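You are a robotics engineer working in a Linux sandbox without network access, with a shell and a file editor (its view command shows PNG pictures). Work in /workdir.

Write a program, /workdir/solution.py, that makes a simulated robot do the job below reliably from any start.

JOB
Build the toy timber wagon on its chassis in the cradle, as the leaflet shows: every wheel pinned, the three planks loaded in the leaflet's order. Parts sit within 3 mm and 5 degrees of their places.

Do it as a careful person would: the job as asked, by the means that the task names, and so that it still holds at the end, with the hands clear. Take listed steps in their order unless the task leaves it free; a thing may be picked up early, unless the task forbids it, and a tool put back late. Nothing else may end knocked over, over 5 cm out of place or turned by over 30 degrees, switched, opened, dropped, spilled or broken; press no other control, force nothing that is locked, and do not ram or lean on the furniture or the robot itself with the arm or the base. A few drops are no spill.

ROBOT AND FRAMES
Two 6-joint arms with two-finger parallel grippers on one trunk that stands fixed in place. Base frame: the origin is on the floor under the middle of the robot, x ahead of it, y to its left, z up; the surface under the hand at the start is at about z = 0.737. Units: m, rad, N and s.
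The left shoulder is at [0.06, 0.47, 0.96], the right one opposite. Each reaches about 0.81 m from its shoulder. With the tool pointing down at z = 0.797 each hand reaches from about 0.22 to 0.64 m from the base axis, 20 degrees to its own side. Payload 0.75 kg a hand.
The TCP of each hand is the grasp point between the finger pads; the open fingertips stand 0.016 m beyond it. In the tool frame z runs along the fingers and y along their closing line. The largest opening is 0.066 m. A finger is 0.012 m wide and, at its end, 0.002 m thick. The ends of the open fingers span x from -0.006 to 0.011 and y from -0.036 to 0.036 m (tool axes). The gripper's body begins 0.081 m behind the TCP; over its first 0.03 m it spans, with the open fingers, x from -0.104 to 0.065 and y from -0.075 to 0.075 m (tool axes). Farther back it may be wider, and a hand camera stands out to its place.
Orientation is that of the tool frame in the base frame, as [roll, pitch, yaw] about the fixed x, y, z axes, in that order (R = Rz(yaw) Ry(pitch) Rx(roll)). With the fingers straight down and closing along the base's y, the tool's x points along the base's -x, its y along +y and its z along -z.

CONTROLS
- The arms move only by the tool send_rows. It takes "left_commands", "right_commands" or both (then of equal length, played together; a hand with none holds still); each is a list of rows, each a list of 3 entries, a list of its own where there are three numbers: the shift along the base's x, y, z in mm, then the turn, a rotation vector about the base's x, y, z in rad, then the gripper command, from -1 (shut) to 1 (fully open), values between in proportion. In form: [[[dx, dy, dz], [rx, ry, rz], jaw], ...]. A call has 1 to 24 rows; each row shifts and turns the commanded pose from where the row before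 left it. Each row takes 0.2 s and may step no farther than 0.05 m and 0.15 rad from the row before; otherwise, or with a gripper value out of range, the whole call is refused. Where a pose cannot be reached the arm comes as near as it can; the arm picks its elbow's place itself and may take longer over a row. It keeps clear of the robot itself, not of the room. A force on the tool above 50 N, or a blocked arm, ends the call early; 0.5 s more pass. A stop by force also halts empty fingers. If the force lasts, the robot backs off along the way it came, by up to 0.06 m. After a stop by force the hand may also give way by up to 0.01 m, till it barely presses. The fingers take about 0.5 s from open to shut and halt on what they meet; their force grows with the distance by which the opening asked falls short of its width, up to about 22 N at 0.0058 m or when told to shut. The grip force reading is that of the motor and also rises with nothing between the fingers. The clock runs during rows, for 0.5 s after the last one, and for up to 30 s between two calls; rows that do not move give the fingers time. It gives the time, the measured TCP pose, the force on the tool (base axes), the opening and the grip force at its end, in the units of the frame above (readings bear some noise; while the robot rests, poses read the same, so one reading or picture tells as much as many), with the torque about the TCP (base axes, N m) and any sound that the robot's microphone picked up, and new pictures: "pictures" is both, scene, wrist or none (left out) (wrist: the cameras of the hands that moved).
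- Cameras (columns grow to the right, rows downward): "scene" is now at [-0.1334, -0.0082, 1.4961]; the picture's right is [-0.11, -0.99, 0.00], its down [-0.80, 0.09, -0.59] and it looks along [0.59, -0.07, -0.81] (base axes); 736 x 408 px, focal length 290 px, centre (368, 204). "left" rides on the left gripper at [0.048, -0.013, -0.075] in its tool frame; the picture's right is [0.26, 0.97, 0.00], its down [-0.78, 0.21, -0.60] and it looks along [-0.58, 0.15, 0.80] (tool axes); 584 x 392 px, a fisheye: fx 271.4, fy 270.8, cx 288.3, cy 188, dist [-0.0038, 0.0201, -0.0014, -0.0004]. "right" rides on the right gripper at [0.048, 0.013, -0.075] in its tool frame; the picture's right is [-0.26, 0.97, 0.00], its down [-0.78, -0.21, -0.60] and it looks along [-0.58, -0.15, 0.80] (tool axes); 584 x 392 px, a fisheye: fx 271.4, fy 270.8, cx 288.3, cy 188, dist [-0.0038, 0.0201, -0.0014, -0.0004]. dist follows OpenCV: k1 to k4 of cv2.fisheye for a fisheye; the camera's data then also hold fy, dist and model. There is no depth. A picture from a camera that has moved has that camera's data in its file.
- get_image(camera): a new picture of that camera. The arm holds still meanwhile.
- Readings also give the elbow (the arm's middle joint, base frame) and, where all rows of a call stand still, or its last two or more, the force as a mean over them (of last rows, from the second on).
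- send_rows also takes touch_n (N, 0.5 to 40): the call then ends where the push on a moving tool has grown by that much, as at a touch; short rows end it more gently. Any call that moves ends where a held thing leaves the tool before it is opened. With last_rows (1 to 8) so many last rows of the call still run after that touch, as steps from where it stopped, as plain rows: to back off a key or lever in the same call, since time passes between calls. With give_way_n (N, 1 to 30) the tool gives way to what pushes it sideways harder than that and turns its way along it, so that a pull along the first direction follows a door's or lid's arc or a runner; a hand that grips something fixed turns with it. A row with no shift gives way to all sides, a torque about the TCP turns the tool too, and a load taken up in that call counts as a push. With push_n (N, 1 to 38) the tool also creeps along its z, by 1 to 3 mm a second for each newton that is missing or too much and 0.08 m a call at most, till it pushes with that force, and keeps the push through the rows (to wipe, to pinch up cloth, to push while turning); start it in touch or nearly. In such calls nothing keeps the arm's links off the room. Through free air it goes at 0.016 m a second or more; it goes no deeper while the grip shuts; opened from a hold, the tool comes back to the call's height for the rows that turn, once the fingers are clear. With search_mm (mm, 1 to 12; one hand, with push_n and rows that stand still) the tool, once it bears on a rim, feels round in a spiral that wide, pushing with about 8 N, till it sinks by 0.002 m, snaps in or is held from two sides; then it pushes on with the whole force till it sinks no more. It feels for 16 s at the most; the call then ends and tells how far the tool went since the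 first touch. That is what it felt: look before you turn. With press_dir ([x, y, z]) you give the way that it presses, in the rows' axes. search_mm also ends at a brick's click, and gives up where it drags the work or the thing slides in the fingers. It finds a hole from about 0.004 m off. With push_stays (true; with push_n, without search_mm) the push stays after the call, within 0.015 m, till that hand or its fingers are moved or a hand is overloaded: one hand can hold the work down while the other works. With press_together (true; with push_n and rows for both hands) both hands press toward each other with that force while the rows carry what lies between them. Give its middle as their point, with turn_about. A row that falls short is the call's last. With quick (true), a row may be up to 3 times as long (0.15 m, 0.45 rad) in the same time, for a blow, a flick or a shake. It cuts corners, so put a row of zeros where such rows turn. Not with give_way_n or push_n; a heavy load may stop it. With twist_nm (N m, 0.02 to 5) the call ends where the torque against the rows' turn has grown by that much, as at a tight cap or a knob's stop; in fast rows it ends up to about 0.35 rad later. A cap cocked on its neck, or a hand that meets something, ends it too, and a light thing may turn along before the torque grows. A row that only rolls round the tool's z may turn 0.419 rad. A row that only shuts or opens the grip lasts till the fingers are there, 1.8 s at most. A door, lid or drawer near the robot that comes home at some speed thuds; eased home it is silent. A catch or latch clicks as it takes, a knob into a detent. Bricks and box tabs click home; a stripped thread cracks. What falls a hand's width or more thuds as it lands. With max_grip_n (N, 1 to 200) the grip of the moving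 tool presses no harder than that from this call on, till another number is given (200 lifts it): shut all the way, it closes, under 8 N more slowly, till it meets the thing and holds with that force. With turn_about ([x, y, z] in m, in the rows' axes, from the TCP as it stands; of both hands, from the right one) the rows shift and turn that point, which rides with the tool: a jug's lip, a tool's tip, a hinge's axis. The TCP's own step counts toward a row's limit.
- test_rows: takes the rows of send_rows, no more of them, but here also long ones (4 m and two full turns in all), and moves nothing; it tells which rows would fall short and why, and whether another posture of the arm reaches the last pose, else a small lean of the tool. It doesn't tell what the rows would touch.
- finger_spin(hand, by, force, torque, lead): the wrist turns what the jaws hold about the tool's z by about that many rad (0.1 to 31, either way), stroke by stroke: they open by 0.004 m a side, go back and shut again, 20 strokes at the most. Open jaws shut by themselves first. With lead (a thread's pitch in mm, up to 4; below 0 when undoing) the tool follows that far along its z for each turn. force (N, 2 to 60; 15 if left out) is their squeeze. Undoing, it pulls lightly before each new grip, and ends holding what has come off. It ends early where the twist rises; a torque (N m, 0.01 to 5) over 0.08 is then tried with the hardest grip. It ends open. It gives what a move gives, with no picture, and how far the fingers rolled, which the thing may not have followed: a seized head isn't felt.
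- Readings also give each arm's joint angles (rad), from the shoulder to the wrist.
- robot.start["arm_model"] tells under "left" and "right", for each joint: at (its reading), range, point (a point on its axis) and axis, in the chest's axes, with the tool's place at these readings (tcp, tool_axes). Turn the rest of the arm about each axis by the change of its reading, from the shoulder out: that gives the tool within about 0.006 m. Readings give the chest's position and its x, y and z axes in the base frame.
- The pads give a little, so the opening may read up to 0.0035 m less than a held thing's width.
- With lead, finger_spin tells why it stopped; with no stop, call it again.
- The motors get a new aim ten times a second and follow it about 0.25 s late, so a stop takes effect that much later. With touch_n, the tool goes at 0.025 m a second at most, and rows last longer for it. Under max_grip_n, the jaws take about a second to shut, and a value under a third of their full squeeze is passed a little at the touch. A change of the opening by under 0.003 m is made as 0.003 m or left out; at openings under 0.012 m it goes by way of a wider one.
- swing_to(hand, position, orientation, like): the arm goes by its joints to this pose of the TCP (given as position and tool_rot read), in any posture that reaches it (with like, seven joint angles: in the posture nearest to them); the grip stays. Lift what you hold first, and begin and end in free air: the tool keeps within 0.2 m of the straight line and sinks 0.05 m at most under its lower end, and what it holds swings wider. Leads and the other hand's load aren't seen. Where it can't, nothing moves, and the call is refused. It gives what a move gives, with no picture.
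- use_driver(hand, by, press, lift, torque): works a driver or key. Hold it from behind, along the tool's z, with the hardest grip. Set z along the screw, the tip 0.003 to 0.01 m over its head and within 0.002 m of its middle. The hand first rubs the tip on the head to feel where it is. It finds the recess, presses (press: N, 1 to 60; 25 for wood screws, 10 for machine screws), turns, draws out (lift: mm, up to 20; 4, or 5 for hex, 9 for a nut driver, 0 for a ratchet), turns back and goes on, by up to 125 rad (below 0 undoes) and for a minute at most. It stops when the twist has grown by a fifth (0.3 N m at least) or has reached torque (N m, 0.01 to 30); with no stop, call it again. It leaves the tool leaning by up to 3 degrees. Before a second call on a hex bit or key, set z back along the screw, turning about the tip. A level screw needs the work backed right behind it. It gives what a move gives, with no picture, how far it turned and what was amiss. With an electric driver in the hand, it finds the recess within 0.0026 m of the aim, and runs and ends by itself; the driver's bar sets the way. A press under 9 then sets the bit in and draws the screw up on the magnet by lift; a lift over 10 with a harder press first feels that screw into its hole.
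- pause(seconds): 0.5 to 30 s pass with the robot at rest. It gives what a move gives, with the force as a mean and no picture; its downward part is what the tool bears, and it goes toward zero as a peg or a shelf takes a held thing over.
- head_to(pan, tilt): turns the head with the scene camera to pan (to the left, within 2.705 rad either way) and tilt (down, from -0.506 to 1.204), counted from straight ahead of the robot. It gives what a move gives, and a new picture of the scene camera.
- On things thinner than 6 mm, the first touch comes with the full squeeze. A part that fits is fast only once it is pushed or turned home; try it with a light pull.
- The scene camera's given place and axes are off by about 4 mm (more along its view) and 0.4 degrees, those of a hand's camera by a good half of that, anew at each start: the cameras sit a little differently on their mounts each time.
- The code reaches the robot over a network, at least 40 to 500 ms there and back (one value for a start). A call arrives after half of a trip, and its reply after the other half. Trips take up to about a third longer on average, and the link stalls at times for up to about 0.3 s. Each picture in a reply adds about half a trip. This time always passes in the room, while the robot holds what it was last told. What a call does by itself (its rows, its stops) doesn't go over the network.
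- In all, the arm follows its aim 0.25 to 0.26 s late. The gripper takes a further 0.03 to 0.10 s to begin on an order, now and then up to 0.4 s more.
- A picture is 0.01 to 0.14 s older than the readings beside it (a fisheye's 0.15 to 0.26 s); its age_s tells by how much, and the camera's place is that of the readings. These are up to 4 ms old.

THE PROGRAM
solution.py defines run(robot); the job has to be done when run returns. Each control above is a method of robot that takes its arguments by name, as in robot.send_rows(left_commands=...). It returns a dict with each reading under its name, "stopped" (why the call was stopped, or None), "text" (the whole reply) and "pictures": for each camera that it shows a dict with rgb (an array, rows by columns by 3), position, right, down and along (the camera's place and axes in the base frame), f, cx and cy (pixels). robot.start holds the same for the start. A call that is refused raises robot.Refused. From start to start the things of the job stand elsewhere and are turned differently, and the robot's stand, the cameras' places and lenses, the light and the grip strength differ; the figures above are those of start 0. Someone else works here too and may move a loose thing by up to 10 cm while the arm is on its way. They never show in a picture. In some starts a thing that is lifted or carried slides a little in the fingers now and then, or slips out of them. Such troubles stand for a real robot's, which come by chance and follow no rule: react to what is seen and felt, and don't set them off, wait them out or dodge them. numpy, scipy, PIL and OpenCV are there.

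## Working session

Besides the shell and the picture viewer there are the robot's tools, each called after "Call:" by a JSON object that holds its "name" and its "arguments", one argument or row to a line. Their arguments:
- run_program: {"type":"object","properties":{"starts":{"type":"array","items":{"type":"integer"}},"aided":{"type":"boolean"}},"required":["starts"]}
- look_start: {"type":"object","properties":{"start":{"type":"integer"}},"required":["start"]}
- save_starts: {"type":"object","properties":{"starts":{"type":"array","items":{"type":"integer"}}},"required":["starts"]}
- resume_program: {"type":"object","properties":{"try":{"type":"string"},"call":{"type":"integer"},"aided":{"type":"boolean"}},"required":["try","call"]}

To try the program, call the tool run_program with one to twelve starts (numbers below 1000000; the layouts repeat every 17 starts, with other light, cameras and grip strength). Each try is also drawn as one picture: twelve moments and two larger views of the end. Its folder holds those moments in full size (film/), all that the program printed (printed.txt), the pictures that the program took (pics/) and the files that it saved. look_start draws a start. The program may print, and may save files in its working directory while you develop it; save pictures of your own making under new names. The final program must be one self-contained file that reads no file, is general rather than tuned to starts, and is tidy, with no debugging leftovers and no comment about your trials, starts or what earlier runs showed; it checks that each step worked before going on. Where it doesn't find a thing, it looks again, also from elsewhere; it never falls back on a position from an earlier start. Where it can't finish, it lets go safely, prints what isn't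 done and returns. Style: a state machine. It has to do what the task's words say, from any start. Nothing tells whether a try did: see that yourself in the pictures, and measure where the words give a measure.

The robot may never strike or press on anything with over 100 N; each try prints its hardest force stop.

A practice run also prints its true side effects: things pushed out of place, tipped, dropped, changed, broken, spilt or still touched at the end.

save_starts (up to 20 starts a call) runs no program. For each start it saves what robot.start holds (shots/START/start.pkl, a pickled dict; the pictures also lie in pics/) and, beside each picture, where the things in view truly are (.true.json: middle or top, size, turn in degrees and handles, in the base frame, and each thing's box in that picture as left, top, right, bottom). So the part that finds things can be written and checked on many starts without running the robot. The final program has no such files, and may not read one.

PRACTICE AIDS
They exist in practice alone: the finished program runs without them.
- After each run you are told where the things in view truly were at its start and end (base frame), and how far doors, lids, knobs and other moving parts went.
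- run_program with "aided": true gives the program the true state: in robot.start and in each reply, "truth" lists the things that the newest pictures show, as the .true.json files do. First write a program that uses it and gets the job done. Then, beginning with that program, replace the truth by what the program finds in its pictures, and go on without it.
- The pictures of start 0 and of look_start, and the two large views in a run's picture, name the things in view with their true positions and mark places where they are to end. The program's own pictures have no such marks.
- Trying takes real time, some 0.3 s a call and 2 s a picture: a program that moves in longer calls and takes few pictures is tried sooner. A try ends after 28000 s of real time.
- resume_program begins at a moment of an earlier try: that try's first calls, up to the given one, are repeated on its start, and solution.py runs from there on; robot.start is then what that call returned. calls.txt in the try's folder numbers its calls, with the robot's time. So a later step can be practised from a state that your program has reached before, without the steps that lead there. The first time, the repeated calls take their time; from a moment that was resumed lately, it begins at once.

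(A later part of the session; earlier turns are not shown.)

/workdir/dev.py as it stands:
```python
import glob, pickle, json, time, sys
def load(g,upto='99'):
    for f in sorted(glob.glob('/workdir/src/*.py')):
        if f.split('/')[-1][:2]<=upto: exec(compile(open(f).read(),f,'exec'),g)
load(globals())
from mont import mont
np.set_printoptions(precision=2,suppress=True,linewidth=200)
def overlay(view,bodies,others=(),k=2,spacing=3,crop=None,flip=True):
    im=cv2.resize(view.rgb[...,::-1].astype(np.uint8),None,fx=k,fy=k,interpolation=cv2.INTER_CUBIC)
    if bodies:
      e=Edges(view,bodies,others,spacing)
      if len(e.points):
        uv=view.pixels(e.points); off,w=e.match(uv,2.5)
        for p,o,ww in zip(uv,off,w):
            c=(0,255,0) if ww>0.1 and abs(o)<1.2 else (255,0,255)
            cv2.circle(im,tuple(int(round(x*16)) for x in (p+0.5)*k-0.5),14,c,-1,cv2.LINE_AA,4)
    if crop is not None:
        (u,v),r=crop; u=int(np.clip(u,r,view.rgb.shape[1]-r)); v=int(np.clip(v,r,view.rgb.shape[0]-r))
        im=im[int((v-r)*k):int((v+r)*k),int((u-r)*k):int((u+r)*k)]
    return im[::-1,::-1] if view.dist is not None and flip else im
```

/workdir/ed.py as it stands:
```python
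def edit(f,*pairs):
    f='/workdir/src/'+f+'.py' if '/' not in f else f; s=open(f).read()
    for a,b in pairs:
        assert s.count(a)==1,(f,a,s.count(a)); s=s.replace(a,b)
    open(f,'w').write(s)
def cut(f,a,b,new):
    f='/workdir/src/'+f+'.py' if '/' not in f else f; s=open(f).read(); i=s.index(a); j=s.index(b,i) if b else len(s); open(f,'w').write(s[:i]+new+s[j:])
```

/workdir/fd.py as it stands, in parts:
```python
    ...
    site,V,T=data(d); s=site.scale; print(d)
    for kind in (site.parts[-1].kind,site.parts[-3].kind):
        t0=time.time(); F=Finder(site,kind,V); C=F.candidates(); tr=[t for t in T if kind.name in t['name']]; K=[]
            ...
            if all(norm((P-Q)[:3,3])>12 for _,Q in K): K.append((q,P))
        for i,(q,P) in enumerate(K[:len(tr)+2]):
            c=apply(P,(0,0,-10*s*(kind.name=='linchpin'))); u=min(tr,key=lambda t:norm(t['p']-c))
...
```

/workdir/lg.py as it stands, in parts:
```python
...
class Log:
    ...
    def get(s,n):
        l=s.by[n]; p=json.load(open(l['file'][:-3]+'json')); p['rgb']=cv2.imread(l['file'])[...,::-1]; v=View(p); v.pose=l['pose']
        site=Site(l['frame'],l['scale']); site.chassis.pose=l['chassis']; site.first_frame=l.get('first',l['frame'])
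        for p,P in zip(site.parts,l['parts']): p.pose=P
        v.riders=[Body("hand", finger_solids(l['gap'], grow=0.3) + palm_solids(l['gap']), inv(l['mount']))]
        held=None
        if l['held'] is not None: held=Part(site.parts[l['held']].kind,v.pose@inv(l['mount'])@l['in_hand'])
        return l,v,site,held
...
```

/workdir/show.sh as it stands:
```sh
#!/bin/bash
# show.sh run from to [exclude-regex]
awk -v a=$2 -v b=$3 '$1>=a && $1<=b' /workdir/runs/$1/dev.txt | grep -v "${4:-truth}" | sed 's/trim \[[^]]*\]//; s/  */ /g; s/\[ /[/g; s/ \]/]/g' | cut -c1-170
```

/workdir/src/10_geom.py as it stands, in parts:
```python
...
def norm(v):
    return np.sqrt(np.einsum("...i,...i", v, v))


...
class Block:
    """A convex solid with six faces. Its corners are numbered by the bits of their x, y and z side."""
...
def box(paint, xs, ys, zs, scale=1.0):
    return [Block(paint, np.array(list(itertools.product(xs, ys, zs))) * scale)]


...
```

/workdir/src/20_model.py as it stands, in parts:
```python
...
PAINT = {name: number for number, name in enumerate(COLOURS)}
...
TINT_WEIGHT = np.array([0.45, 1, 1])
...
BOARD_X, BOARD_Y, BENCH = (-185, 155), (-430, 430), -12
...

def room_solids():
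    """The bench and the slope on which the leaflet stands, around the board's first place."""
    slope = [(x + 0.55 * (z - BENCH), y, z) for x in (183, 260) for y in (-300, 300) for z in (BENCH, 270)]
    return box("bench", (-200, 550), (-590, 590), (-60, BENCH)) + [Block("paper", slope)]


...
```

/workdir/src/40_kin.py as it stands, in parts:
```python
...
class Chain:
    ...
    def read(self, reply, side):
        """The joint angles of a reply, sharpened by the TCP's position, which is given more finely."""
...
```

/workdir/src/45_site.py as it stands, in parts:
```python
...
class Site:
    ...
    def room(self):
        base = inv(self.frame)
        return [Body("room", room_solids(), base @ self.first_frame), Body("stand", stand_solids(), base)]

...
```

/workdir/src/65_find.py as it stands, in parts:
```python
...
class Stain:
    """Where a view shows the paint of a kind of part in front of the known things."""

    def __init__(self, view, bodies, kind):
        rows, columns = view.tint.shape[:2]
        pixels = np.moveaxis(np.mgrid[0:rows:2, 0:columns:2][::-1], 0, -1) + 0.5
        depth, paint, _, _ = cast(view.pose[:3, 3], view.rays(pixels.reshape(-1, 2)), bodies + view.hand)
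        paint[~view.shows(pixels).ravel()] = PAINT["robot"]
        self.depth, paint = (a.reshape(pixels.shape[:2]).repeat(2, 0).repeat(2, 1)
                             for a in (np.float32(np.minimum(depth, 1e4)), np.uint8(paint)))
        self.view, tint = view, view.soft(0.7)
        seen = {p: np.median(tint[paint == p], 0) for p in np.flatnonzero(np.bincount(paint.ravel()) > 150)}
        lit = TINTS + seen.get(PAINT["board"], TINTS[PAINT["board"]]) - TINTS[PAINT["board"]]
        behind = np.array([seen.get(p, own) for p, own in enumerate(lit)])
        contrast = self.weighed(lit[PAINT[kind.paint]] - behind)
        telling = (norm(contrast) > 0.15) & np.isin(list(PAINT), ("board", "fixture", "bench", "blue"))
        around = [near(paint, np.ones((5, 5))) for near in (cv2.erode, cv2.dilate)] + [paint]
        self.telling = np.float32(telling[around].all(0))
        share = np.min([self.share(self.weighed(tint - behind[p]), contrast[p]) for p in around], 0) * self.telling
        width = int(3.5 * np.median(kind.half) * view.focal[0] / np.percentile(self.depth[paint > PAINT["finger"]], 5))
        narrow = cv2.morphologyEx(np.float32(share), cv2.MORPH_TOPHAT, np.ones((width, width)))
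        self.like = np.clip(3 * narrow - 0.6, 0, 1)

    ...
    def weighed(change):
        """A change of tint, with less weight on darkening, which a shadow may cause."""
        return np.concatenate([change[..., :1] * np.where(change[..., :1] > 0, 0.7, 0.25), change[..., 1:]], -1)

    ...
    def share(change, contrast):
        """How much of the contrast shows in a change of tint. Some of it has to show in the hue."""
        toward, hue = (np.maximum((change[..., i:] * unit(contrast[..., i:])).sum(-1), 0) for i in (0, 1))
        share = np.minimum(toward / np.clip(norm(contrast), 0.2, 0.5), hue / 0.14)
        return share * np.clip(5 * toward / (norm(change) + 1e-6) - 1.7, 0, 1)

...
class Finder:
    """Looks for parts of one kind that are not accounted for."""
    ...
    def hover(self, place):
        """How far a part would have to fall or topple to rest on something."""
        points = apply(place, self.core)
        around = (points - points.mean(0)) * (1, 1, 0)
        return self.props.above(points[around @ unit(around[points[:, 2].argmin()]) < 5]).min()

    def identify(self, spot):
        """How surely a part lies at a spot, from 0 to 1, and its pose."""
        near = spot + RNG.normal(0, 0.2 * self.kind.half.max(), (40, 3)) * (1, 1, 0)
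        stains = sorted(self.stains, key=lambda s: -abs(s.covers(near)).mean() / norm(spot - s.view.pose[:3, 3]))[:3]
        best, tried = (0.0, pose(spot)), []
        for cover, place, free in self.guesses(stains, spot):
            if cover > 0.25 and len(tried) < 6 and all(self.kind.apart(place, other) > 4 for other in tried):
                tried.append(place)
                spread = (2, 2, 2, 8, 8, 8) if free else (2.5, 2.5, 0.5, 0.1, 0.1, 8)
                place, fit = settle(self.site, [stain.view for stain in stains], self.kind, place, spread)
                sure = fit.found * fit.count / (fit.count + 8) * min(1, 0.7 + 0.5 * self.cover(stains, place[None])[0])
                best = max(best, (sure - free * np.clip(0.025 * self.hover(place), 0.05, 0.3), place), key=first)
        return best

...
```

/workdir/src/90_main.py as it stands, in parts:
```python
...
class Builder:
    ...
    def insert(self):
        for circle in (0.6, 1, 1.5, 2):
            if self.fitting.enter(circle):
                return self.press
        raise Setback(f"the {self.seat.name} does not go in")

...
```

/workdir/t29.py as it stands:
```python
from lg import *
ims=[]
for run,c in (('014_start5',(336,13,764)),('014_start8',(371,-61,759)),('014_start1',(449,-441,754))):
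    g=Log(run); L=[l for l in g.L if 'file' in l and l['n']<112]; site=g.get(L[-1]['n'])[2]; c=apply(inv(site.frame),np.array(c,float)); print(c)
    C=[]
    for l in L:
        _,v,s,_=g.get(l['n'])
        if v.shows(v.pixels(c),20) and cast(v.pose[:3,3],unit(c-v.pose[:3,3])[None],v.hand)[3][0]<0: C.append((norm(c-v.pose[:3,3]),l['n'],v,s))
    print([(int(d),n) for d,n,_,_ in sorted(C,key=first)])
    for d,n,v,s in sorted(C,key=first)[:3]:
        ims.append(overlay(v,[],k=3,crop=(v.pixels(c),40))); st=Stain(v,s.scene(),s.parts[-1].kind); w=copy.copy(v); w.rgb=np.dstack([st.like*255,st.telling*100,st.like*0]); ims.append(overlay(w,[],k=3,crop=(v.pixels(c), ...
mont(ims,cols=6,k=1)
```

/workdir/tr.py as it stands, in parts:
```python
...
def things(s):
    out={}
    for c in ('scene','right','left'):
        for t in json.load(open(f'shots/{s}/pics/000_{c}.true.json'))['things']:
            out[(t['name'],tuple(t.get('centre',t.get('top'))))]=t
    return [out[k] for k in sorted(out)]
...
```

View /workdir/v/a.png

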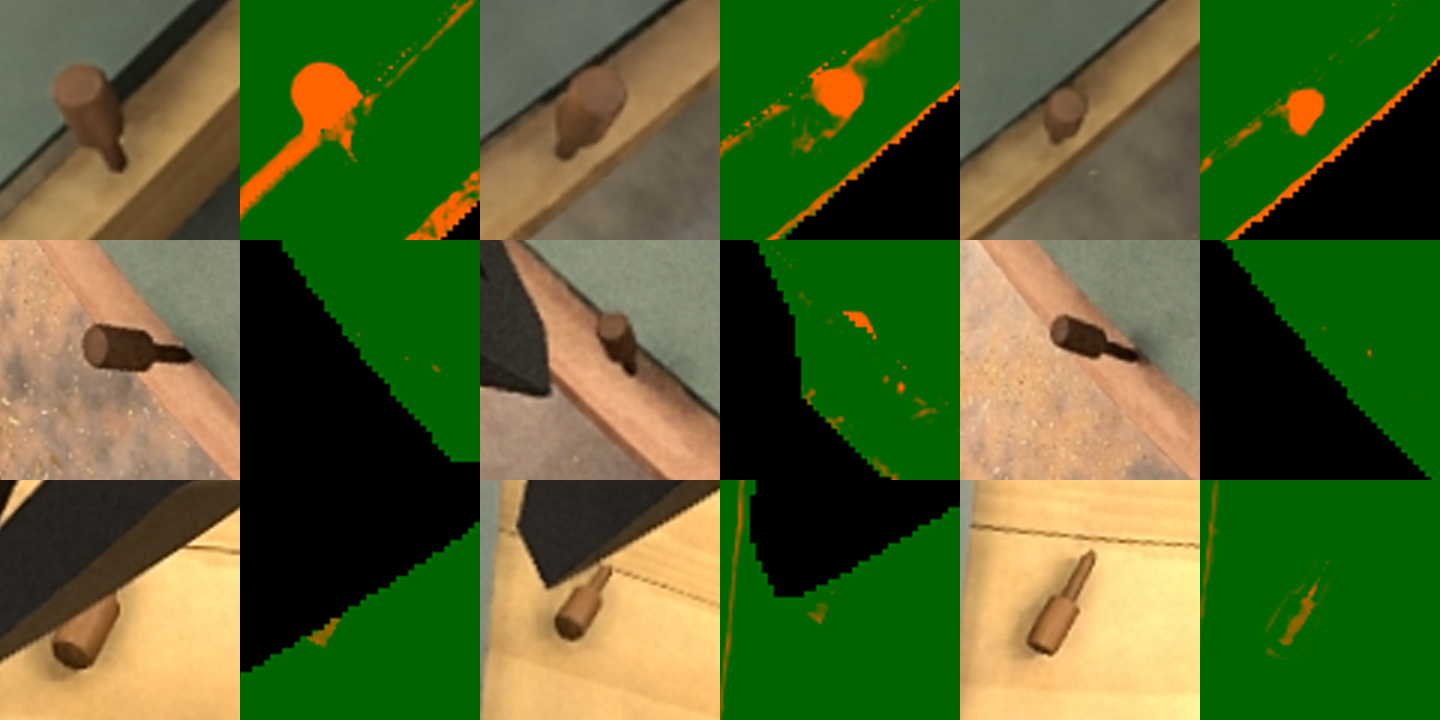

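```bash
cd /workdir && python3 - <<'E'
from ed import *
edit('65_find',("Some of it has to show in the hue.","A brighter part has to differ in hue as well."),
("np.clip(norm(contrast), 0.2, 0.5), hue / 0.14)","np.clip(norm(contrast), 0.2, 0.5), hue / 0.14 + 2 * (contrast[..., 0] < 0))"))
edit('/workdir/fd.py',("(site.parts[-1].kind,site.parts[-3].kind)","(site.parts[-1].kind,)"))
E
cp -r runs/014_start{1,5,8} data/logs/; python3 fd.py 014_start1 014_start5 014_start8; python3 t29.py >/dev/null; python3 - <<'E'
import sys; sys.path.insert(0,'/workdir')
from lg import *
g=Log('014_start5'); G=[g.get(n) for n in (64,66)]; site=G[0][2]
for i in range(3):
    q,P=Finder(site,site.parts[-1].kind,[x[1] for x in G]).identify(np.array([-189.6,-51.6,15.2])); print(q,P[:3,3],P[:3,2])
E
```

```text
014_start1
    lin 0.94 [ -32. -229.    5.] tilt 89/90 err [-2.  3.  0.]
    lin 0.88 [-128. -348.    5.] tilt 89/90 err [-2.  4.  1.]
    lin 0.87 [ -71. -360.    5.] tilt 89/90 err [-2.  3.  0.]
    lin 0.52 [  76. -123.    5.] tilt 89/90 err FALSE
    lin 0.39 [  68. -152.    5.] tilt 90/90 err FALSE
    lin 0.32 [-135.   80.   15.] tilt 20/90 err FALSE
      10 spots 6.3s
014_start5
    lin 0.92 [  69. -178.    5.] tilt 90/90 err [ 3.  3. -1.]
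    lin 0.92 [-101. -373.    5.] tilt 90/90 err [ 2.  3. -1.]
    lin 0.89 [-153. -382.    5.] tilt 89/90 err [ 2.  3. -1.]
    lin 0.37 [-147. -278.   18.] tilt 156/90 err FALSE
    lin 0.33 [-64. 153.  16.] tilt 151/0 err FALSE
    lin 0.32 [-49. 150.  12.] tilt 147/0 err FALSE
      10 spots 5.9s
014_start8
    lin 0.95 [ -64. -158.    5.] tilt 90/90 err [ 8. -5. -2.]
    lin 0.90 [-127. -283.    5.] tilt 90/90 err [ 7. -6. -2.]
    lin 0.90 [-161. -306.    5.] tilt 90/90 err [ 7. -6. -3.]
    lin 0.90 [-179.  -33.    6.] tilt 0/0 err [ 7. -3. -3.]
    lin 0.47 [-153. -191.   15.] tilt 14/90 err FALSE
    lin 0.32 [-149. -238.    5.] tilt 89/90 err FALSE
      10 spots 5.6s
0.8212234067713869 [-190.07  -50.98   15.71] [-0.  0.  1.]
0.8198963532274887 [-190.07  -50.99   15.71] [-0.  0.  1.]
0.8197921052406214 [-190.07  -50.99   15.71] [-0.  0.  1.]
```

View /workdir/v/a.png

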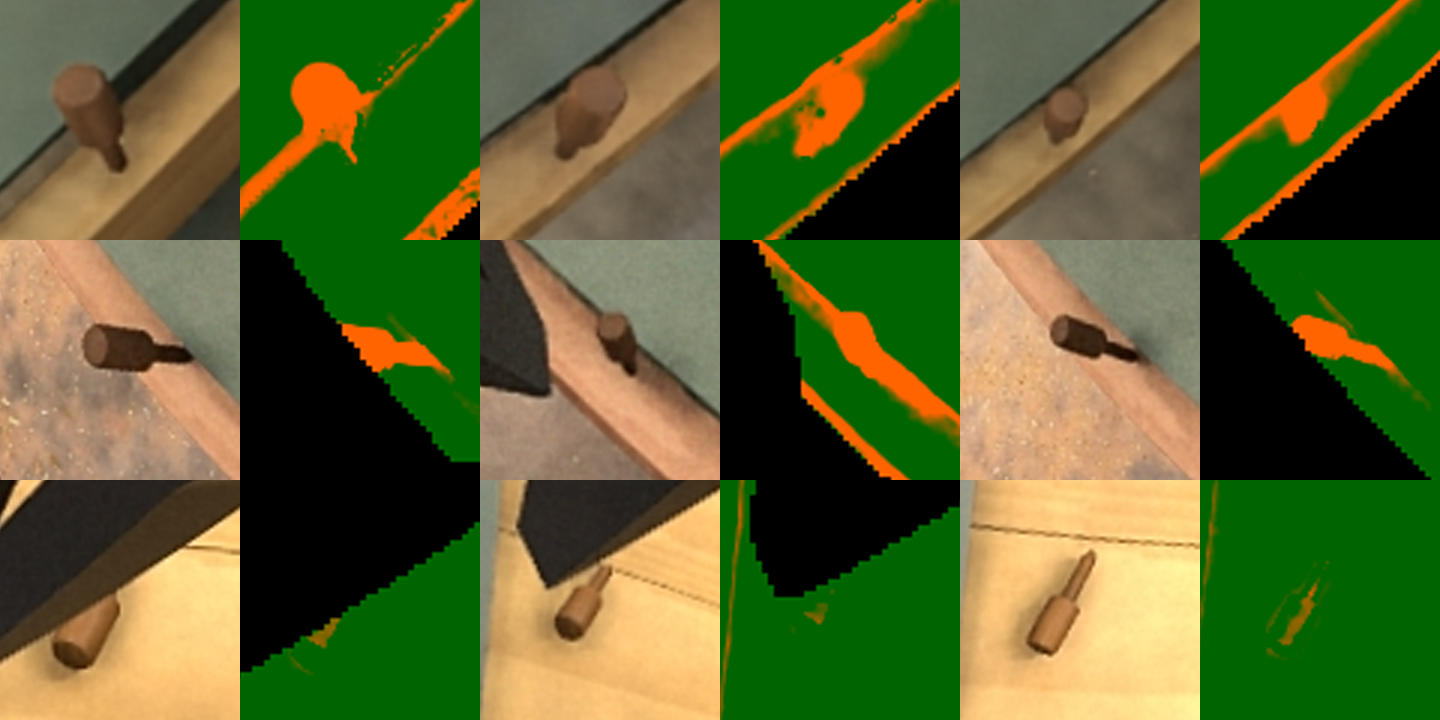

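```bash
cd /workdir && python3 - <<'E'
from ed import *
edit('65_find',('''    """Where a view shows the paint of a kind of part in front of the known things."""
''','''    """Where a view shows the paint of a kind of part in front of the known things.

    The bench tints what lies on it, so there every change of colour counts.
    """
'''),
('''        telling = (norm(contrast) > 0.15) & np.isin(list(PAINT), ("board", "fixture", "bench", "blue"))
''','''        telling = (norm(contrast) > 0.15) & np.isin(list(PAINT), ("board", "fixture", "blue"))
        telling[PAINT["bench"]], on_bench = True, norm((tint - behind[PAINT["bench"]]) * TINT_WEIGHT) / 0.4
'''),
('''        share = np.min([self.share(self.weighed(tint - behind[p]), contrast[p]) for p in around], 0) * self.telling
''','''        shares = [np.where(p == PAINT["bench"], on_bench, self.share(self.weighed(tint - behind[p]), contrast[p]))
                  for p in around]
'''),("cv2.morphologyEx(np.float32(share), cv2.MORPH_TOPHAT","cv2.morphologyEx(np.float32(shares).min(0) * self.telling, cv2.MORPH_TOPHAT"))
edit('/workdir/fd.py',("(site.parts[-1].kind,)","(site.parts[7].kind,site.parts[-1].kind)"),("K[:len(tr)+2]","K[:len(tr)+1]"))
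E
python3 fd.py 014_start1 014_start5 014_start8 014_start0; python3 t29.py >/dev/null
```

```text
014_start1
    bol 0.97 [-137.   39.   10.] tilt 0/0 err [-3.  3.  1.]
    bol 0.97 [  80. -145.   10.] tilt 0/0 err [-3.  4.  1.]
    bol 0.57 [-215. -433.   28.] tilt 99/0 err FALSE
      10 spots 6.5s
    lin 0.94 [ -32. -229.    5.] tilt 89/90 err [-2.  3.  0.]
    lin 0.94 [  -8. -449.   -6.] tilt 90/90 err [-2.  4.  1.]
    lin 0.88 [-128. -348.    5.] tilt 89/90 err [-2.  4.  1.]
    lin 0.85 [ -71. -360.    5.] tilt 89/90 err [-2.  3.  0.]
    lin 0.53 [-207. -425.    5.] tilt 179/90 err FALSE
      10 spots 6.0s
014_start5
    bol 0.96 [-26. 142.  10.] tilt 0/0 err [ 2.  4. -1.]
    bol 0.96 [-163. -301.   10.] tilt 0/0 err [ 2.  3. -1.]
    bol 0.62 [-172. -314.   10.] tilt 179/0 err [ -7. -10.  -1.]
      8 spots 5.6s
    lin 0.93 [-190.  -51.    6.] tilt 0/0 err [ 1.  4. -2.]
    lin 0.92 [  69. -178.    5.] tilt 90/90 err [ 2.  3. -1.]
    lin 0.92 [-101. -373.    5.] tilt 90/90 err [ 2.  3. -1.]
    lin 0.89 [-153. -382.    5.] tilt 89/90 err [ 2.  3. -1.]
    lin 0.57 [-200. -127.  -11.] tilt 88/0 err FALSE
      10 spots 5.9s
014_start8
    bol 0.96 [ -38. -118.   10.] tilt 0/0 err [ 8. -5. -2.]
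    bol 0.92 [-156. -217.    9.] tilt 0/0 err [ 7. -5. -2.]
    bol 0.06 [-155. -235.   30.] tilt 103/0 err FALSE
      8 spots 5.5s
    lin 0.95 [ -64. -158.    5.] tilt 90/90 err [ 8. -5. -2.]
    lin 0.91 [-127. -283.    5.] tilt 90/90 err [ 7. -6. -2.]
    lin 0.90 [-161. -306.    5.] tilt 90/90 err [ 7. -6. -3.]
    lin 0.90 [-179.  -33.    6.] tilt 0/0 err [ 8. -4. -3.]
    lin 0.48 [-201. -227.   -8.] tilt 89/90 err FALSE
      10 spots 6.2s
014_start0
    bol 0.97 [-137.   37.   10.] tilt 0/0 err [-1. -3.  1.]
    bol 0.96 [-142.  129.   10.] tilt 0/0 err [-1. -2.  1.]
    bol 0.48 [-180.  138.   10.] tilt 179/0 err FALSE
      6 spots 4.9s
    lin 0.94 [ 103. -196.    5.] tilt 90/90 err [-1. -2.  0.]
    lin 0.94 [-160.  -61.    5.] tilt 90/90 err [-1. -3.  0.]
    lin 0.88 [ -32. -242.   20.] tilt 7/7 err [-1. -2.  0.]
    lin 0.83 [ 148. -141.    1.] tilt 122/121 err [-1. -2.  0.]
    lin 0.44 [-202.  172.    5.] tilt 17/90 err FALSE
      10 spots 6.2s
```

```bash
cd /workdir && python3 - <<'E'
from ed import *
edit('20_model',("def room_solids():","def room_solids(s):"),('box("bench", (-200, 550), (-590, 590), (-60, BENCH)) + [Block("paper", slope)]','box("bench", (-201, 570), (-610, 610), (BENCH - 0.5, BENCH), s) + [Block("paper", slope)]'))
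edit('45_site',("room_solids(), base","room_solids(self.scale), base"))
edit('65_find',("sure - free * np.clip(0.025 * self.hover(place), 0.05, 0.3)","sure - np.clip(0.025 * self.hover(place), 0.05 * free, 0.3)"))
E
cp -r runs/014_start{0,2,13,14} data/logs/; ./show.sh 014_start2 0 2000 | grep "SETB\|heard\|!!\|== inspect\|== search\|== look_ar" | cut -c1-160; ./show.sh 014_start2 0 2000 | grep -A1 "== pick" | grep -v "^--\|== pick" | cut -c1-130
```

```text
402 ## SETBACK the right arm cannot go straight there
553 !! ['stopped in row 8 (left hand): the held thing left the tool; the commanded pose is now the measured one'] {'stopped': 'stopped in row 8 (left hand): the
553 ## SETBACK stopped in row 8 (left hand): the held thing left the tool; the commanded pose is now the measured one
555 == search clock 1180 cpu 130 board [-36.1 -125.7 -0.1]
613 ## SETBACK the reddish plank does not go in
650 == inspect clock 1357 cpu 154 board [-36.1 -125.7 -0.1]
668 ## SETBACK the dark plank is not where it was
668 == search clock 1416 cpu 158 board [-36.1 -125.7 -0.1]
712 ## SETBACK the dark plank is not where it was
712 == look_around clock 1545 cpu 174 board [-36.1 -125.7 -0.1]
725 == search clock 1586 cpu 177 board [-36.1 -125.7 -0.1]
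796 == search clock 1793 cpu 199 board [-35.7 -125.7 -0.1]
859 == search clock 1983 cpu 217 board [-35.7 -125.7 -0.1]
99 bolster [-4.5 124.4 10.] -> None left cost 0.32 grip 5 open 34 toolz [-0. -0. -10.]
119 small wheel [-95.7 -196.2 28.7] -> front right wheel right cost 0.55 grip 0 open 26 toolz [-0.3 0. -10.]
142 small wheel [-95.7 196.1 28.8] -> front left wheel left cost 0.62 grip 0 open 26 toolz [-0.3 -0. -10.]
164 large wheel [-0.1 -196.2 36.3] -> rear right wheel right cost 0.95 grip 0 open 26 toolz [1. -0. -9.9]
187 large wheel [0.1 196.1 36.4] -> rear left wheel left cost 0.20 grip 0 open 26 toolz [-0.3 -0.1 -10.]
211 linchpin [9.6 -119.7 5.3] -> rear right linchpin right cost 1.01 grip 4 open 23 toolz [3.1 4.8 -8.2]
235 linchpin [-41.8 -382.3 5.4] -> front right linchpin right cost 0.92 grip 3 open 23 toolz [-1.4 6.3 -7.7]
259 linchpin [-170.1 17.4 5.9] -> None right cost 0.85 grip 27 open 48 toolz [0. -0. -10.]
276 linchpin [-114.4 -119.1 5.6] -> rear left linchpin left cost 0.86 grip 3 open 23 toolz [4.6 -4.6 -7.6]
299 linchpin [-134.7 -330.9 5.3] -> None right cost 3.38 grip 40 open 18 toolz [0.9 2.4 -9.7]
318 linchpin [-114.2 -116.5 5.5] -> front left linchpin left cost 1.13 grip 3 open 23 toolz [4.6 -4.6 -7.6]
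340 bolster [-130.3 57.1 10.2] -> rear bolster left cost 0.59 grip 13 open 34 toolz [3.5 3.5 -8.7]
361 bolster [-130.8 128.1 9.8] -> front bolster left cost 0.25 grip 6 open 34 toolz [2.5 0.6 -9.7]
382 stake [19.4 -325.5 39.3] -> rear left stake right cost 2.01 grip 3 open 23 toolz [2.2 -6.7 -7.]
412 stake [-114.6 -117.3 4.6] -> rear left stake left cost 1.02 grip 7 open 23 toolz [4.9 -5.1 -7.1]
434 stake [-24. -325.4 39.3] -> rear right stake right cost 1.28 grip 3 open 23 toolz [2.2 -6.7 -7.1]
458 stake [-67.2 -325. 39.3] -> front left stake right cost 0.42 grip 2 open 23 toolz [2.4 -4.3 -8.7]
477 stake [-110.2 -325.3 39.2] -> front right stake right cost 0.23 grip 1 open 23 toolz [2.1 -1.5 -9.7]
499 dark plank [-47.8 277.7 13.1] -> dark plank left cost 0.88 grip 9 open 55 toolz [-2.6 0. -9.7]
523 pale plank [-48. 352.4 13.6] -> pale plank left cost 0.64 grip 13 open 55 toolz [-5. 0.1 -8.7]
543 reddish plank [102.3 258.5 13.6] -> reddish plank left cost 0.73 grip 13 open 55 toolz [-0.1 5. -8.7]
577 reddish plank [102.7 245.6 13.6] -> reddish plank left cost 0.85 grip 15 open 55 toolz [-0.6 -5. -8.7]
623 reddish plank [-46.7 354.1 13.3] -> reddish plank left cost 0.91 grip 19 open 55 toolz [-6.4 0. -7.7]
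663 dark plank [30.5 -0.6 86.9] -> dark plank left cost 1.09 grip 12 open 55 toolz [5. -0. -8.6]
709 dark plank [29.7 -1.4 87.6] -> dark plank left cost 1.48 grip 9 open 55 toolz [2.7 -0.2 -9.6]
```

```bash
cd /workdir && ./show.sh 014_start2 390 404 "==" | cut -c1-150;  ./show.sh 014_start2 508 668 "mv \|==\|sight\|look_at" | cut -c1-150
```

```text
390 mv 6 miss [-1.9 -0.7 -2.2] F [-1.2 0. 0.]
392 mv 6 miss [-2.1 -0.6 -1.9] F [1.1 -0.4 -1.8]
393 watch 0.94/154 0.71/30 0.85/35 fix [-0.5 0.6 -0.5] inhand [-0.9 0.1 -1.6 -0.8 -3.5 0.6] gap 8.4 F [1.1 -0.4 -1.8]
395 mv 32 miss [-1.5 1.4 0.7] F [-1.4 -2. 1.1]
396 watch 0.97/352 0.57/29 0.80/38 fix [1.1 1.7 0.2] inhand [-0.4 -0. -0.9 0.2 -4.6 -0.2] gap 8.2 F [-1.4 -2. 1.1]
396 off [0.9 2.3 42.6 -0.6 -1.9 -0.] depth 14.4 0.95/217
397 mv 6 miss [-1. 0.2 -0.7] F [0.6 -0.3 0.5]
398 mv 11 miss [0.5 0.7 1.4] F [-2. -1.8 0.8]
399 watch 0.85/427 0.78/27 0.93/30 fix [0.8 1.3 0.2] inhand [-2.3 -0.1 -0.8 0.5 -8.1 -0.4] gap 8.2 F [-2. -1.8 0.8]
399 off [4.3 2.7 11.4 2.2 -3.8 -0.1] depth 14.4 0.76/284
400 mv 3 miss [-0.7 0.6 0.2] F [-5.1 -2.8 0.3]
401 mv 11 miss [0.9 0.3 4.9] F [-5.7 -1.9 2.6]
402 watch 0.72/381 0.72/42 0.93/36 fix [0.8 1.7 0.3] inhand [-1.3 -0.1 0.7 0.6 -9.8 -0.5] gap 8.2 F [-5.7 -1.9 2.6]
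402 off [2.9 1.6 11.9 1.4 -1.9 0.2] depth 14.4 0.53/227
402 ## SETBACK the right arm cannot go straight there
403 mv 3 miss [0.7 0.3 1.7] F [1.1 1. -0.8]
510 watch 0.92/234 0.93/91 0.94/95 fix [-0.5 0.5 0.] inhand [-1.5 0.1 -1.3 0.1 -0.5 -0.3] gap 40.9 F [0.4 0.2 -2.]
513 watch 0.82/299 0.95/51 0.97/52 fix [0.2 0.2 0.9] inhand [-1.5 0.1 -1.3 0.1 -0.5 -0.3] gap 40.9 F [0.2 -0.7 0.8]
513 wagon x 1.4 0.71/84 0.96/244
513 off [3.5 -1.1 80.5 -0.9 -0.3 0.5] depth 46.9 0.84/141
518 watch 0.84/335 0.97/59 0.97/59 fix [0.8 0.3 1.1] inhand [-1.5 0.1 -1.3 0.1 -0.5 -0.3] gap 40.9 F [-0.9 0. 0.6]
518 off [0.2 -1.5 40.3 -0.4 0.1 -0.4] depth 46.9 0.82/189
520 watch 0.80/363 0.98/109 0.96/108 fix [0.8 -0.5 0.9] inhand [-1.5 0.1 -1.3 0.1 -0.5 -0.3] gap 40.9 F [0.1 1.7 3.5]
520 wagon x -1.1 0.87/232 0.82/145
520 off [1.6 -0.5 -0. 0.1 0. 0.4] depth 46.9 0.85/273
523 seat dark plank 0.89/108 True [1.1 -0.5 -0. 0.2 -0.1 0.4] True true-seen [1.7 -3.4 0.7] tilt 0
523 pale plank [-48. 352.4 13.6] -> pale plank left cost 0.64 grip 13 open 55 toolz [-5. 0.1 -8.7]
532 watch 0.90/75 0.96/96 0.96/95 fix [-0.2 0.5 0.1] inhand [-1.1 0.2 -1.2 0.1 -0.5 -0.1] gap 40.9 F [0.8 -0.3 -1.3]
535 watch 0.78/319 0.91/50 0.89/48 fix [-2. 1.3 -0.7] inhand [-1.1 0.2 -1.2 0.1 -0.5 -0.1] gap 40.9 F [-1.4 3.6 -0.3]
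535 wagon x -0.5 0.74/216 0.93/113
535 off [-3. -1.4 63. -0.1 -1.5 0.8] depth 35.4 0.79/302
538 watch 0.74/369 0.98/63 0.98/62 fix [0.7 0.2 0.7] inhand [-1.1 0.2 -1.2 0.1 -0.5 -0.1] gap 40.9 F [-0.3 0.5 0.2]
538 wagon x 1.2 0.77/290 0.67/74
538 off [1.2 -0.5 28. 0.3 0.9 -0.2] depth 35.4 0.82/416
540 watch 0.78/410 0.96/98 0.96/97 fix [2. -0.1 1.2] inhand [-1.1 0.2 -1.2 0.1 -0.5 -0.1] gap 40.9 F [0.3 0.7 2.8]
540 off [1.5 -0. 0.8 -0.9 0.1 -0.2] depth 35.4 0.83/453
543 wagon x 0.6 0.72/476 0.58/121
543 seat pale plank 0.94/113 True [1.6 -1.4 -0.1 0.1 -0.3 0.1] True true-seen [-1.9 -3.5 0.3] tilt 0
543 reddish plank [102.3 258.5 13.6] -> reddish plank left cost 0.73 grip 13 open 55 toolz [-0.1 5. -8.7]
552 watch 1.00/12 0.99/131 0.99/129 fix [0.9 0. 0.3] inhand [0.4 0.2 -1.1 -0. -0.4 -0.] gap 40.9 F [-0.3 -0.7 -2.7]
553 !! ['stopped in row 8 (left hand): the held thing left the tool; the commanded pose is now the measured one'] {'stopped': 'stopped in row 8 (left 
553 ## SETBACK stopped in row 8 (left hand): the held thing left the tool; the commanded pose is now the measured one
557 ident reddish plank 1 0.60 [106. 249.4 5.9] tilt 0 
561 ident reddish plank 2 0.46 [106.2 246.5 6.1] tilt 0 
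563 ident reddish plank 1 0.75 [106.4 242.8 5.9] tilt 0 
565 ident reddish plank 1 0.90 [107.9 245. 6.] tilt 0 
567 ident reddish plank 1 0.44 [108.7 273.1 5.8] tilt 0 
569 ident reddish plank 1 0.88 [112.5 248.2 5.9] tilt 0 
573 ident reddish plank 1 0.84 [111.5 238.3 5.8] tilt 0 
577 ident reddish plank 2 0.67 [102.7 245.6 13.6] tilt 179 
577 reddish plank [102.7 245.6 13.6] -> reddish plank left cost 0.85 grip 15 open 55 toolz [-0.6 -5. -8.7]
589 watch 0.92/247 0.99/120 0.99/121 fix [1. 0.8 0.1] inhand [-1. 0. 4.4 -0.1 -0.2 0.6] gap 40.9 F [-0.1 -0.1 -1.7]
593 watch 0.89/319 0.97/68 0.97/69 fix [0.3 0.4 0.6] inhand [-1. 0. 4.4 -0.1 -0.2 0.6] gap 40.9 F [-1.1 4.3 -0.7]
593 off [0.5 0.6 55.7 -1. 0.8 -0.] depth 23.9 0.84/281
598 watch 0.87/375 0.96/114 0.97/115 fix [-0.5 -0.2 0.3] inhand [-1. 0. 4.4 -0.1 -0.2 0.6] gap 40.9 F [-0.7 2.1 0.1]
598 off [-0.2 -2.7 20.5 -0.7 0.4 0.2] depth 23.9 0.86/343
603 watch 0.86/363 0.32/38 0.97/117 fix [-0.2 0.2 0.5] inhand [-2.3 0.1 5.4 0.2 -2.6 0.2] gap 40.9 F [-1. -0.2 0.3]
603 off [2.8 1.7 21. -1.8 3.7 -0.] depth 23.9 0.86/355
608 watch 0.86/358 0.95/112 0.94/111 fix [-0.7 0.1 0.4] inhand [-2.3 0.1 5.4 0.2 -2.6 0.2] gap 40.9 F [0. -0.6 -0.1]
608 off [-1. -3.1 22.7 -0.8 0.4 -0.1] depth 23.9 0.81/342
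613 watch 0.83/346 0.96/115 0.96/115 fix [-0.2 0.3 0.3] inhand [-2.3 0.1 5.4 0.2 -2.6 0.2] gap 40.9 F [0.8 -1.3 0.6]
613 off [5.8 1.4 20.5 -1.8 1.5 -0.4] depth 23.9 0.82/385
613 ## SETBACK the reddish plank does not go in
617 watch 0.89/88 0.43/53 0.99/121 fix [0.4 0.3 1.1] inhand [-3.4 0.2 6.6 0.1 -4.9 0.] gap 40.7 F [-1.3 -0.1 0.3]
619 watch 0.87/45 0.99/121 0.99/121 fix [0.9 0.3 0.7] inhand [-3.4 0.2 6.6 0.1 -4.9 0.] gap 40.7 F [-1.8 0.6 0.4]
623 reddish plank [-46.7 354.1 13.3] -> reddish plank left cost 0.91 grip 19 open 55 toolz [-6.4 0. -7.7]
633 watch 0.90/81 1.00/135 0.99/135 fix [1.3 0.9 0.6] inhand [-2. 0.2 4.9 -0.1 0.4 0.3] gap 40.7 F [1. -1.5 -2.2]
636 watch 0.82/233 0.97/80 0.94/77 fix [0.9 -0.4 2.] inhand [-2. 0.2 4.9 -0.1 0.4 0.3] gap 40.7 F [-1. 3.2 -0.2]
636 off [4.7 -3.4 58. -1. 0.8 0.4] depth 23.9 0.80/245
641 watch 0.84/341 0.98/129 0.96/128 fix [-0.7 -0.1 1.3] inhand [-2. 0.2 4.9 -0.1 0.3 0.3] gap 40.7 F [0.2 1.9 0.4]
641 off [-1.2 -0.7 19.1 -0.6 0.1 -0.4] depth 23.9 0.84/409
643 watch 0.83/422 0.87/110 0.89/113 fix [0.1 0.1 0.6] inhand [-2. 0.2 4.8 -0.1 0.3 0.3] gap 40.7 F [-0.7 0.7 1.2]
643 off [-2.8 -2.3 1.4 -1. 1. -0.8] depth 23.9 0.81/491
645 watch 0.83/433 0.87/110 0.87/111 fix [0.1 -1. 1.1] inhand [-2. 0.2 4.8 -0.1 0.3 0.3] gap 40.7 F [-0.9 1.7 0.2]
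645 off [-0.9 -3.1 3.1 -1.3 0.6 -0.7] depth 23.9 0.82/507
647 watch 0.78/378 0.96/124 0.96/126 fix [-1.3 0.1 -0.1] inhand [-2. 0.2 4.8 -0.1 0.3 0.3] gap 40.7 F [0.2 0. 2.8]
647 off [0.4 0. -0.3 -0.6 0.1 -0.1] depth 23.9 0.81/465
650 seat reddish plank 0.98/145 True [0.2 0. -0.3 0.1 -0.6 0.1] True 
655 seat front right wheel 0.90/106 True [-0.1 -0.1 0.3 0.8 -0.5 0.] True true-seen [-0.8 -3. 0.2] tilt 90
655 seat rear right wheel 0.90/133 True [-0.1 -0.1 -0.6 0.1 0.3 0.] True true-seen [-1.5 -3.3 0.6] tilt 90
655 seat rear right linchpin 0.95/35 True [-0.4 -0.3 0.1 1. -1.3 -0.] True true-seen [-2. -3.6 0.3] tilt 4
655 seat front right linchpin 1.00/52 True [0.1 -0.2 1.1 0.8 0.4 0.] True true-seen [-1.1 -2.3 -0.1] tilt 4
655 seat rear bolster 0.91/36 True [0.4 0.1 -0.2 -0. -0.1 -0.3] True true-seen [-1.5 -3.4 0.2] tilt 0
655 seat front bolster 0.90/56 True [0.5 0.2 -0.4 -0.1 -0.1 -0.4] True true-seen [-0.6 -3. 0.4] tilt 0
655 seat rear left stake 0.75/6 False [0. 0.1 0.5 -0.2 0. 0.] True true-seen [-0.8 -3.6 -0.3] tilt 0
655 seat rear right stake 0.58/19 True [-0.1 -0.5 -3.2 1.3 -0.2 0.] True true-seen [-2.1 -4. 3.3] tilt 2
655 seat front left stake 0.00/0 False [-0.4 -0.3 0.2 0.7 -1. 0.] True true-seen [-0.4 -2.6 -0.1] tilt 0
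655 seat front right stake 0.96/83 True [-0.5 -0.2 0.1 0.8 -1. 0.] True true-seen [-0.5 -2.9 0.1] tilt 1
655 seat dark plank 0.95/85 True [2.2 -0.6 -1.1 0.1 -0.1 -0.2] False true-seen [-1.4 -4.2 1.8] tilt 0
655 seat pale plank 0.86/79 True [2. -0.6 -1.5 0.1 -0. 0.] True true-seen [-1.2 -4.3 1.7] tilt 0
655 seat reddish plank 0.94/164 True [1.7 1.1 -0.6 0. -0.3 -0.1] True 
659 seat front left wheel 0.98/142 True [-0. 0. 0.3 -0.7 0.2 -0.] True true-seen [-1.6 -3.1 0.2] tilt 90
659 seat rear left wheel 0.97/151 True [-0.3 0.2 -0.2 -0.8 -0.1 0.] True true-seen [-1.4 -4.1 0.7] tilt 90
659 seat rear left linchpin 0.86/41 True [0.6 0.3 -0.8 -0.9 2. 0.] True true-seen [-1.4 -3.5 1.1] tilt 4
659 seat front left linchpin 0.93/39 True [-1.2 0.3 -0.8 -1. -3.6 -0.] True true-seen [-0.7 -2.8 1.9] tilt 4
659 seat rear left stake 0.85/46 True [0.2 0.5 0.1 -1.1 0.6 -0.] True true-seen [-1.7 -4. 0.1] tilt 0
659 seat front left stake 0.00/0 False [-0.4 -0.3 0.2 0.7 -1. 0.] True true-seen [-1.1 -2.6 -0.1] tilt 0
663 wagon x -0.6 0.86/665 0.96/222
663 seat front left stake 1.00/37 True [-0.1 0.3 -0.5 -0.7 -0.3 0.] True true-seen [-0.5 -3.2 0.6] tilt 0
663 dark plank [30.5 -0.6 86.9] -> dark plank left cost 1.09 grip 12 open 55 toolz [5. -0. -8.6]
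668 ## SETBACK the dark plank is not where it was
```

```bash
cd /workdir && ./show.sh 014_start2 593 613 "watch" | cut -c1-100; python3 - <<'E'
import re,glob,numpy as np
np.set_printoptions(precision=1,suppress=True)
# first-attempt entry statistics
for d in sorted(glob.glob('/workdir/runs/014_*')):
    L=open(d+'/dev.txt').read().split('\n'); out=[]; name=None
    for i,l in enumerate(L):
        if '== pick' in l: name=L[i+1].split('[')[0].split()[-1][:3]
        if '== insert' in l:
            j=i+1; k=0
            while '==' not in L[j]: k+=' off ' in L[j]; j+=1
            m=0; j+=1
            while j<len(L) and '==' not in L[j]: m+=' off ' in L[j]; j+=1
            out.append('%s%d/%d'%(name,k,m))
    print(d[-7:],*out)
E
python3 lg.py 014_start2 2 1.3 0 557r 619r 619 547
```

```text
593 off [0.5 0.6 55.7 -1. 0.8 -0.] depth 23.9 0.84/281
593 == insert clock 1261 cpu 142 board [-36.1 -125.7 -0.1]
594 mv 6 miss [0.6 -0.9 3.6] F [0.3 -1. 0.5]
595 mv 1 miss [0.6 -0.4 2.6] F [-0.9 3.7 0.2]
596 mv 1 miss [0.6 -0.4 2.6] F [-0.4 3.5 -0.7]
597 mv 11 miss [0.5 -1.3 3.4] F [-0.7 2.1 0.1]
598 off [-0.2 -2.7 20.5 -0.7 0.4 0.2] depth 23.9 0.86/343
599 mv 2 miss [-2. -2.8 3.9] F [0.1 -1.8 -1.2]
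600 mv 2 miss [-1.6 -3.9 3.9] F [-0. 2.3 0.1]
601 mv 2 miss [-2.2 -3.8 2.7] F [0.2 -0.6 -0.2]
602 mv 11 miss [3.3 0.9 5.1] F [-1. -0.2 0.3]
603 off [2.8 1.7 21. -1.8 3.7 -0.] depth 23.9 0.86/355
604 mv 3 miss [2.8 1.7 2.5] F [-1. 2.9 -0.1]
605 mv 1 miss [2.9 1.3 3.] F [-0.6 2.9 -0.8]
606 mv 1 miss [2.3 0.3 3.2] F [-1.6 4.1 -0.7]
607 mv 11 miss [0.3 -1.3 5.3] F [0. -0.6 -0.1]
608 off [-1. -3.1 22.7 -0.8 0.4 -0.1] depth 23.9 0.81/342
609 mv 2 miss [-2.8 -2.4 4.6] F [-0.5 -0.9 -2.6]
610 mv 2 miss [-2.9 -3.4 4.1] F [-0.6 1.8 -0.1]
611 mv 2 miss [-2.7 -4.4 4.3] F [-0.5 -0.3 0.2]
612 mv 12 miss [5.1 0.5 2.9] F [0.8 -1.3 0.6]
613 off [5.8 1.4 20.5 -1.8 1.5 -0.4] depth 23.9 0.82/385
613 ## SETBACK the reddish plank does not go in
613 == recover clock 1291 cpu 146 board [-36.1 -125.7 -0.1]
_start0 whe1/1 whe2/1 whe1/1 whe3/1 lin1/2 lin1/1 lin1/1 lin1/1 bol5/0 bol2/1 bol1/1 sta3/1 sta1/1 sta1/1 sta1/1 pla1/1 pla1/1 pla1/1
_start1 whe1/1 whe1/1 whe2/1 whe1/1 lin1/1 lin1/1 lin1/1
start13 whe1/1 whe1/1 whe1/1 whe1/1 lin1/1 lin1/1 lin1/1
start14 whe1/1 whe2/1 whe1/1 whe1/1 lin1/1 lin1/1 lin1/1 lin1/1 bol1/1 lin1/3 lin1/1
_start2 whe2/1 whe1/1 whe2/1 whe1/2 lin1/1 lin1/2 lin1/1 lin1/1 bol1/1 bol1/1 sta2/0 sta1/1 sta1/1 sta1/1 sta2/1 pla1/1 pla1/1 pla4/0 pla1/3
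_start5 whe2/1 whe2/1 whe1/1 whe1/1 lin1/1 lin1/1 lin1/1
_start8 whe1/1 whe1/1 whe1/1 whe1/1 lin1/1 lin1/1 lin1/4Traceback (most recent call last):
  File "/workdir/lg.py", line 23, in <module>
    mont([g.show(int(n.rstrip('r')),float(sys.argv[3]),int(sys.argv[4]) or None,n.endswith('r')) for n in N],cols=int(sys.argv[2]),k=1,labels=N)
          ~~~~~~^^^^^^^^^^^^^^^^^^^^^^^^^^^^^^^^^^^^^^^^^^^^^^^^^^^^^^^^^^^^^^^^^^^^^^^^^^^^^^^^
  File "/workdir/lg.py", line 18, in show
    l,v,site,held=s.get(n); c=v.pixels(apply(v.pose@inv(l['mount']),FINGERTIP+5*Z) if at is None else np.array(at,float))
                  ~~~~~^^^
  File "/workdir/lg.py", line 10, in get
    l=s.by[n]; p=json.load(open(l['file'][:-3]+'json')); p['rgb']=cv2.imread(l['file'])[...,::-1]; v=View(p); v.pose=l['pose']
      ~~~~^^^
KeyError: 547
```

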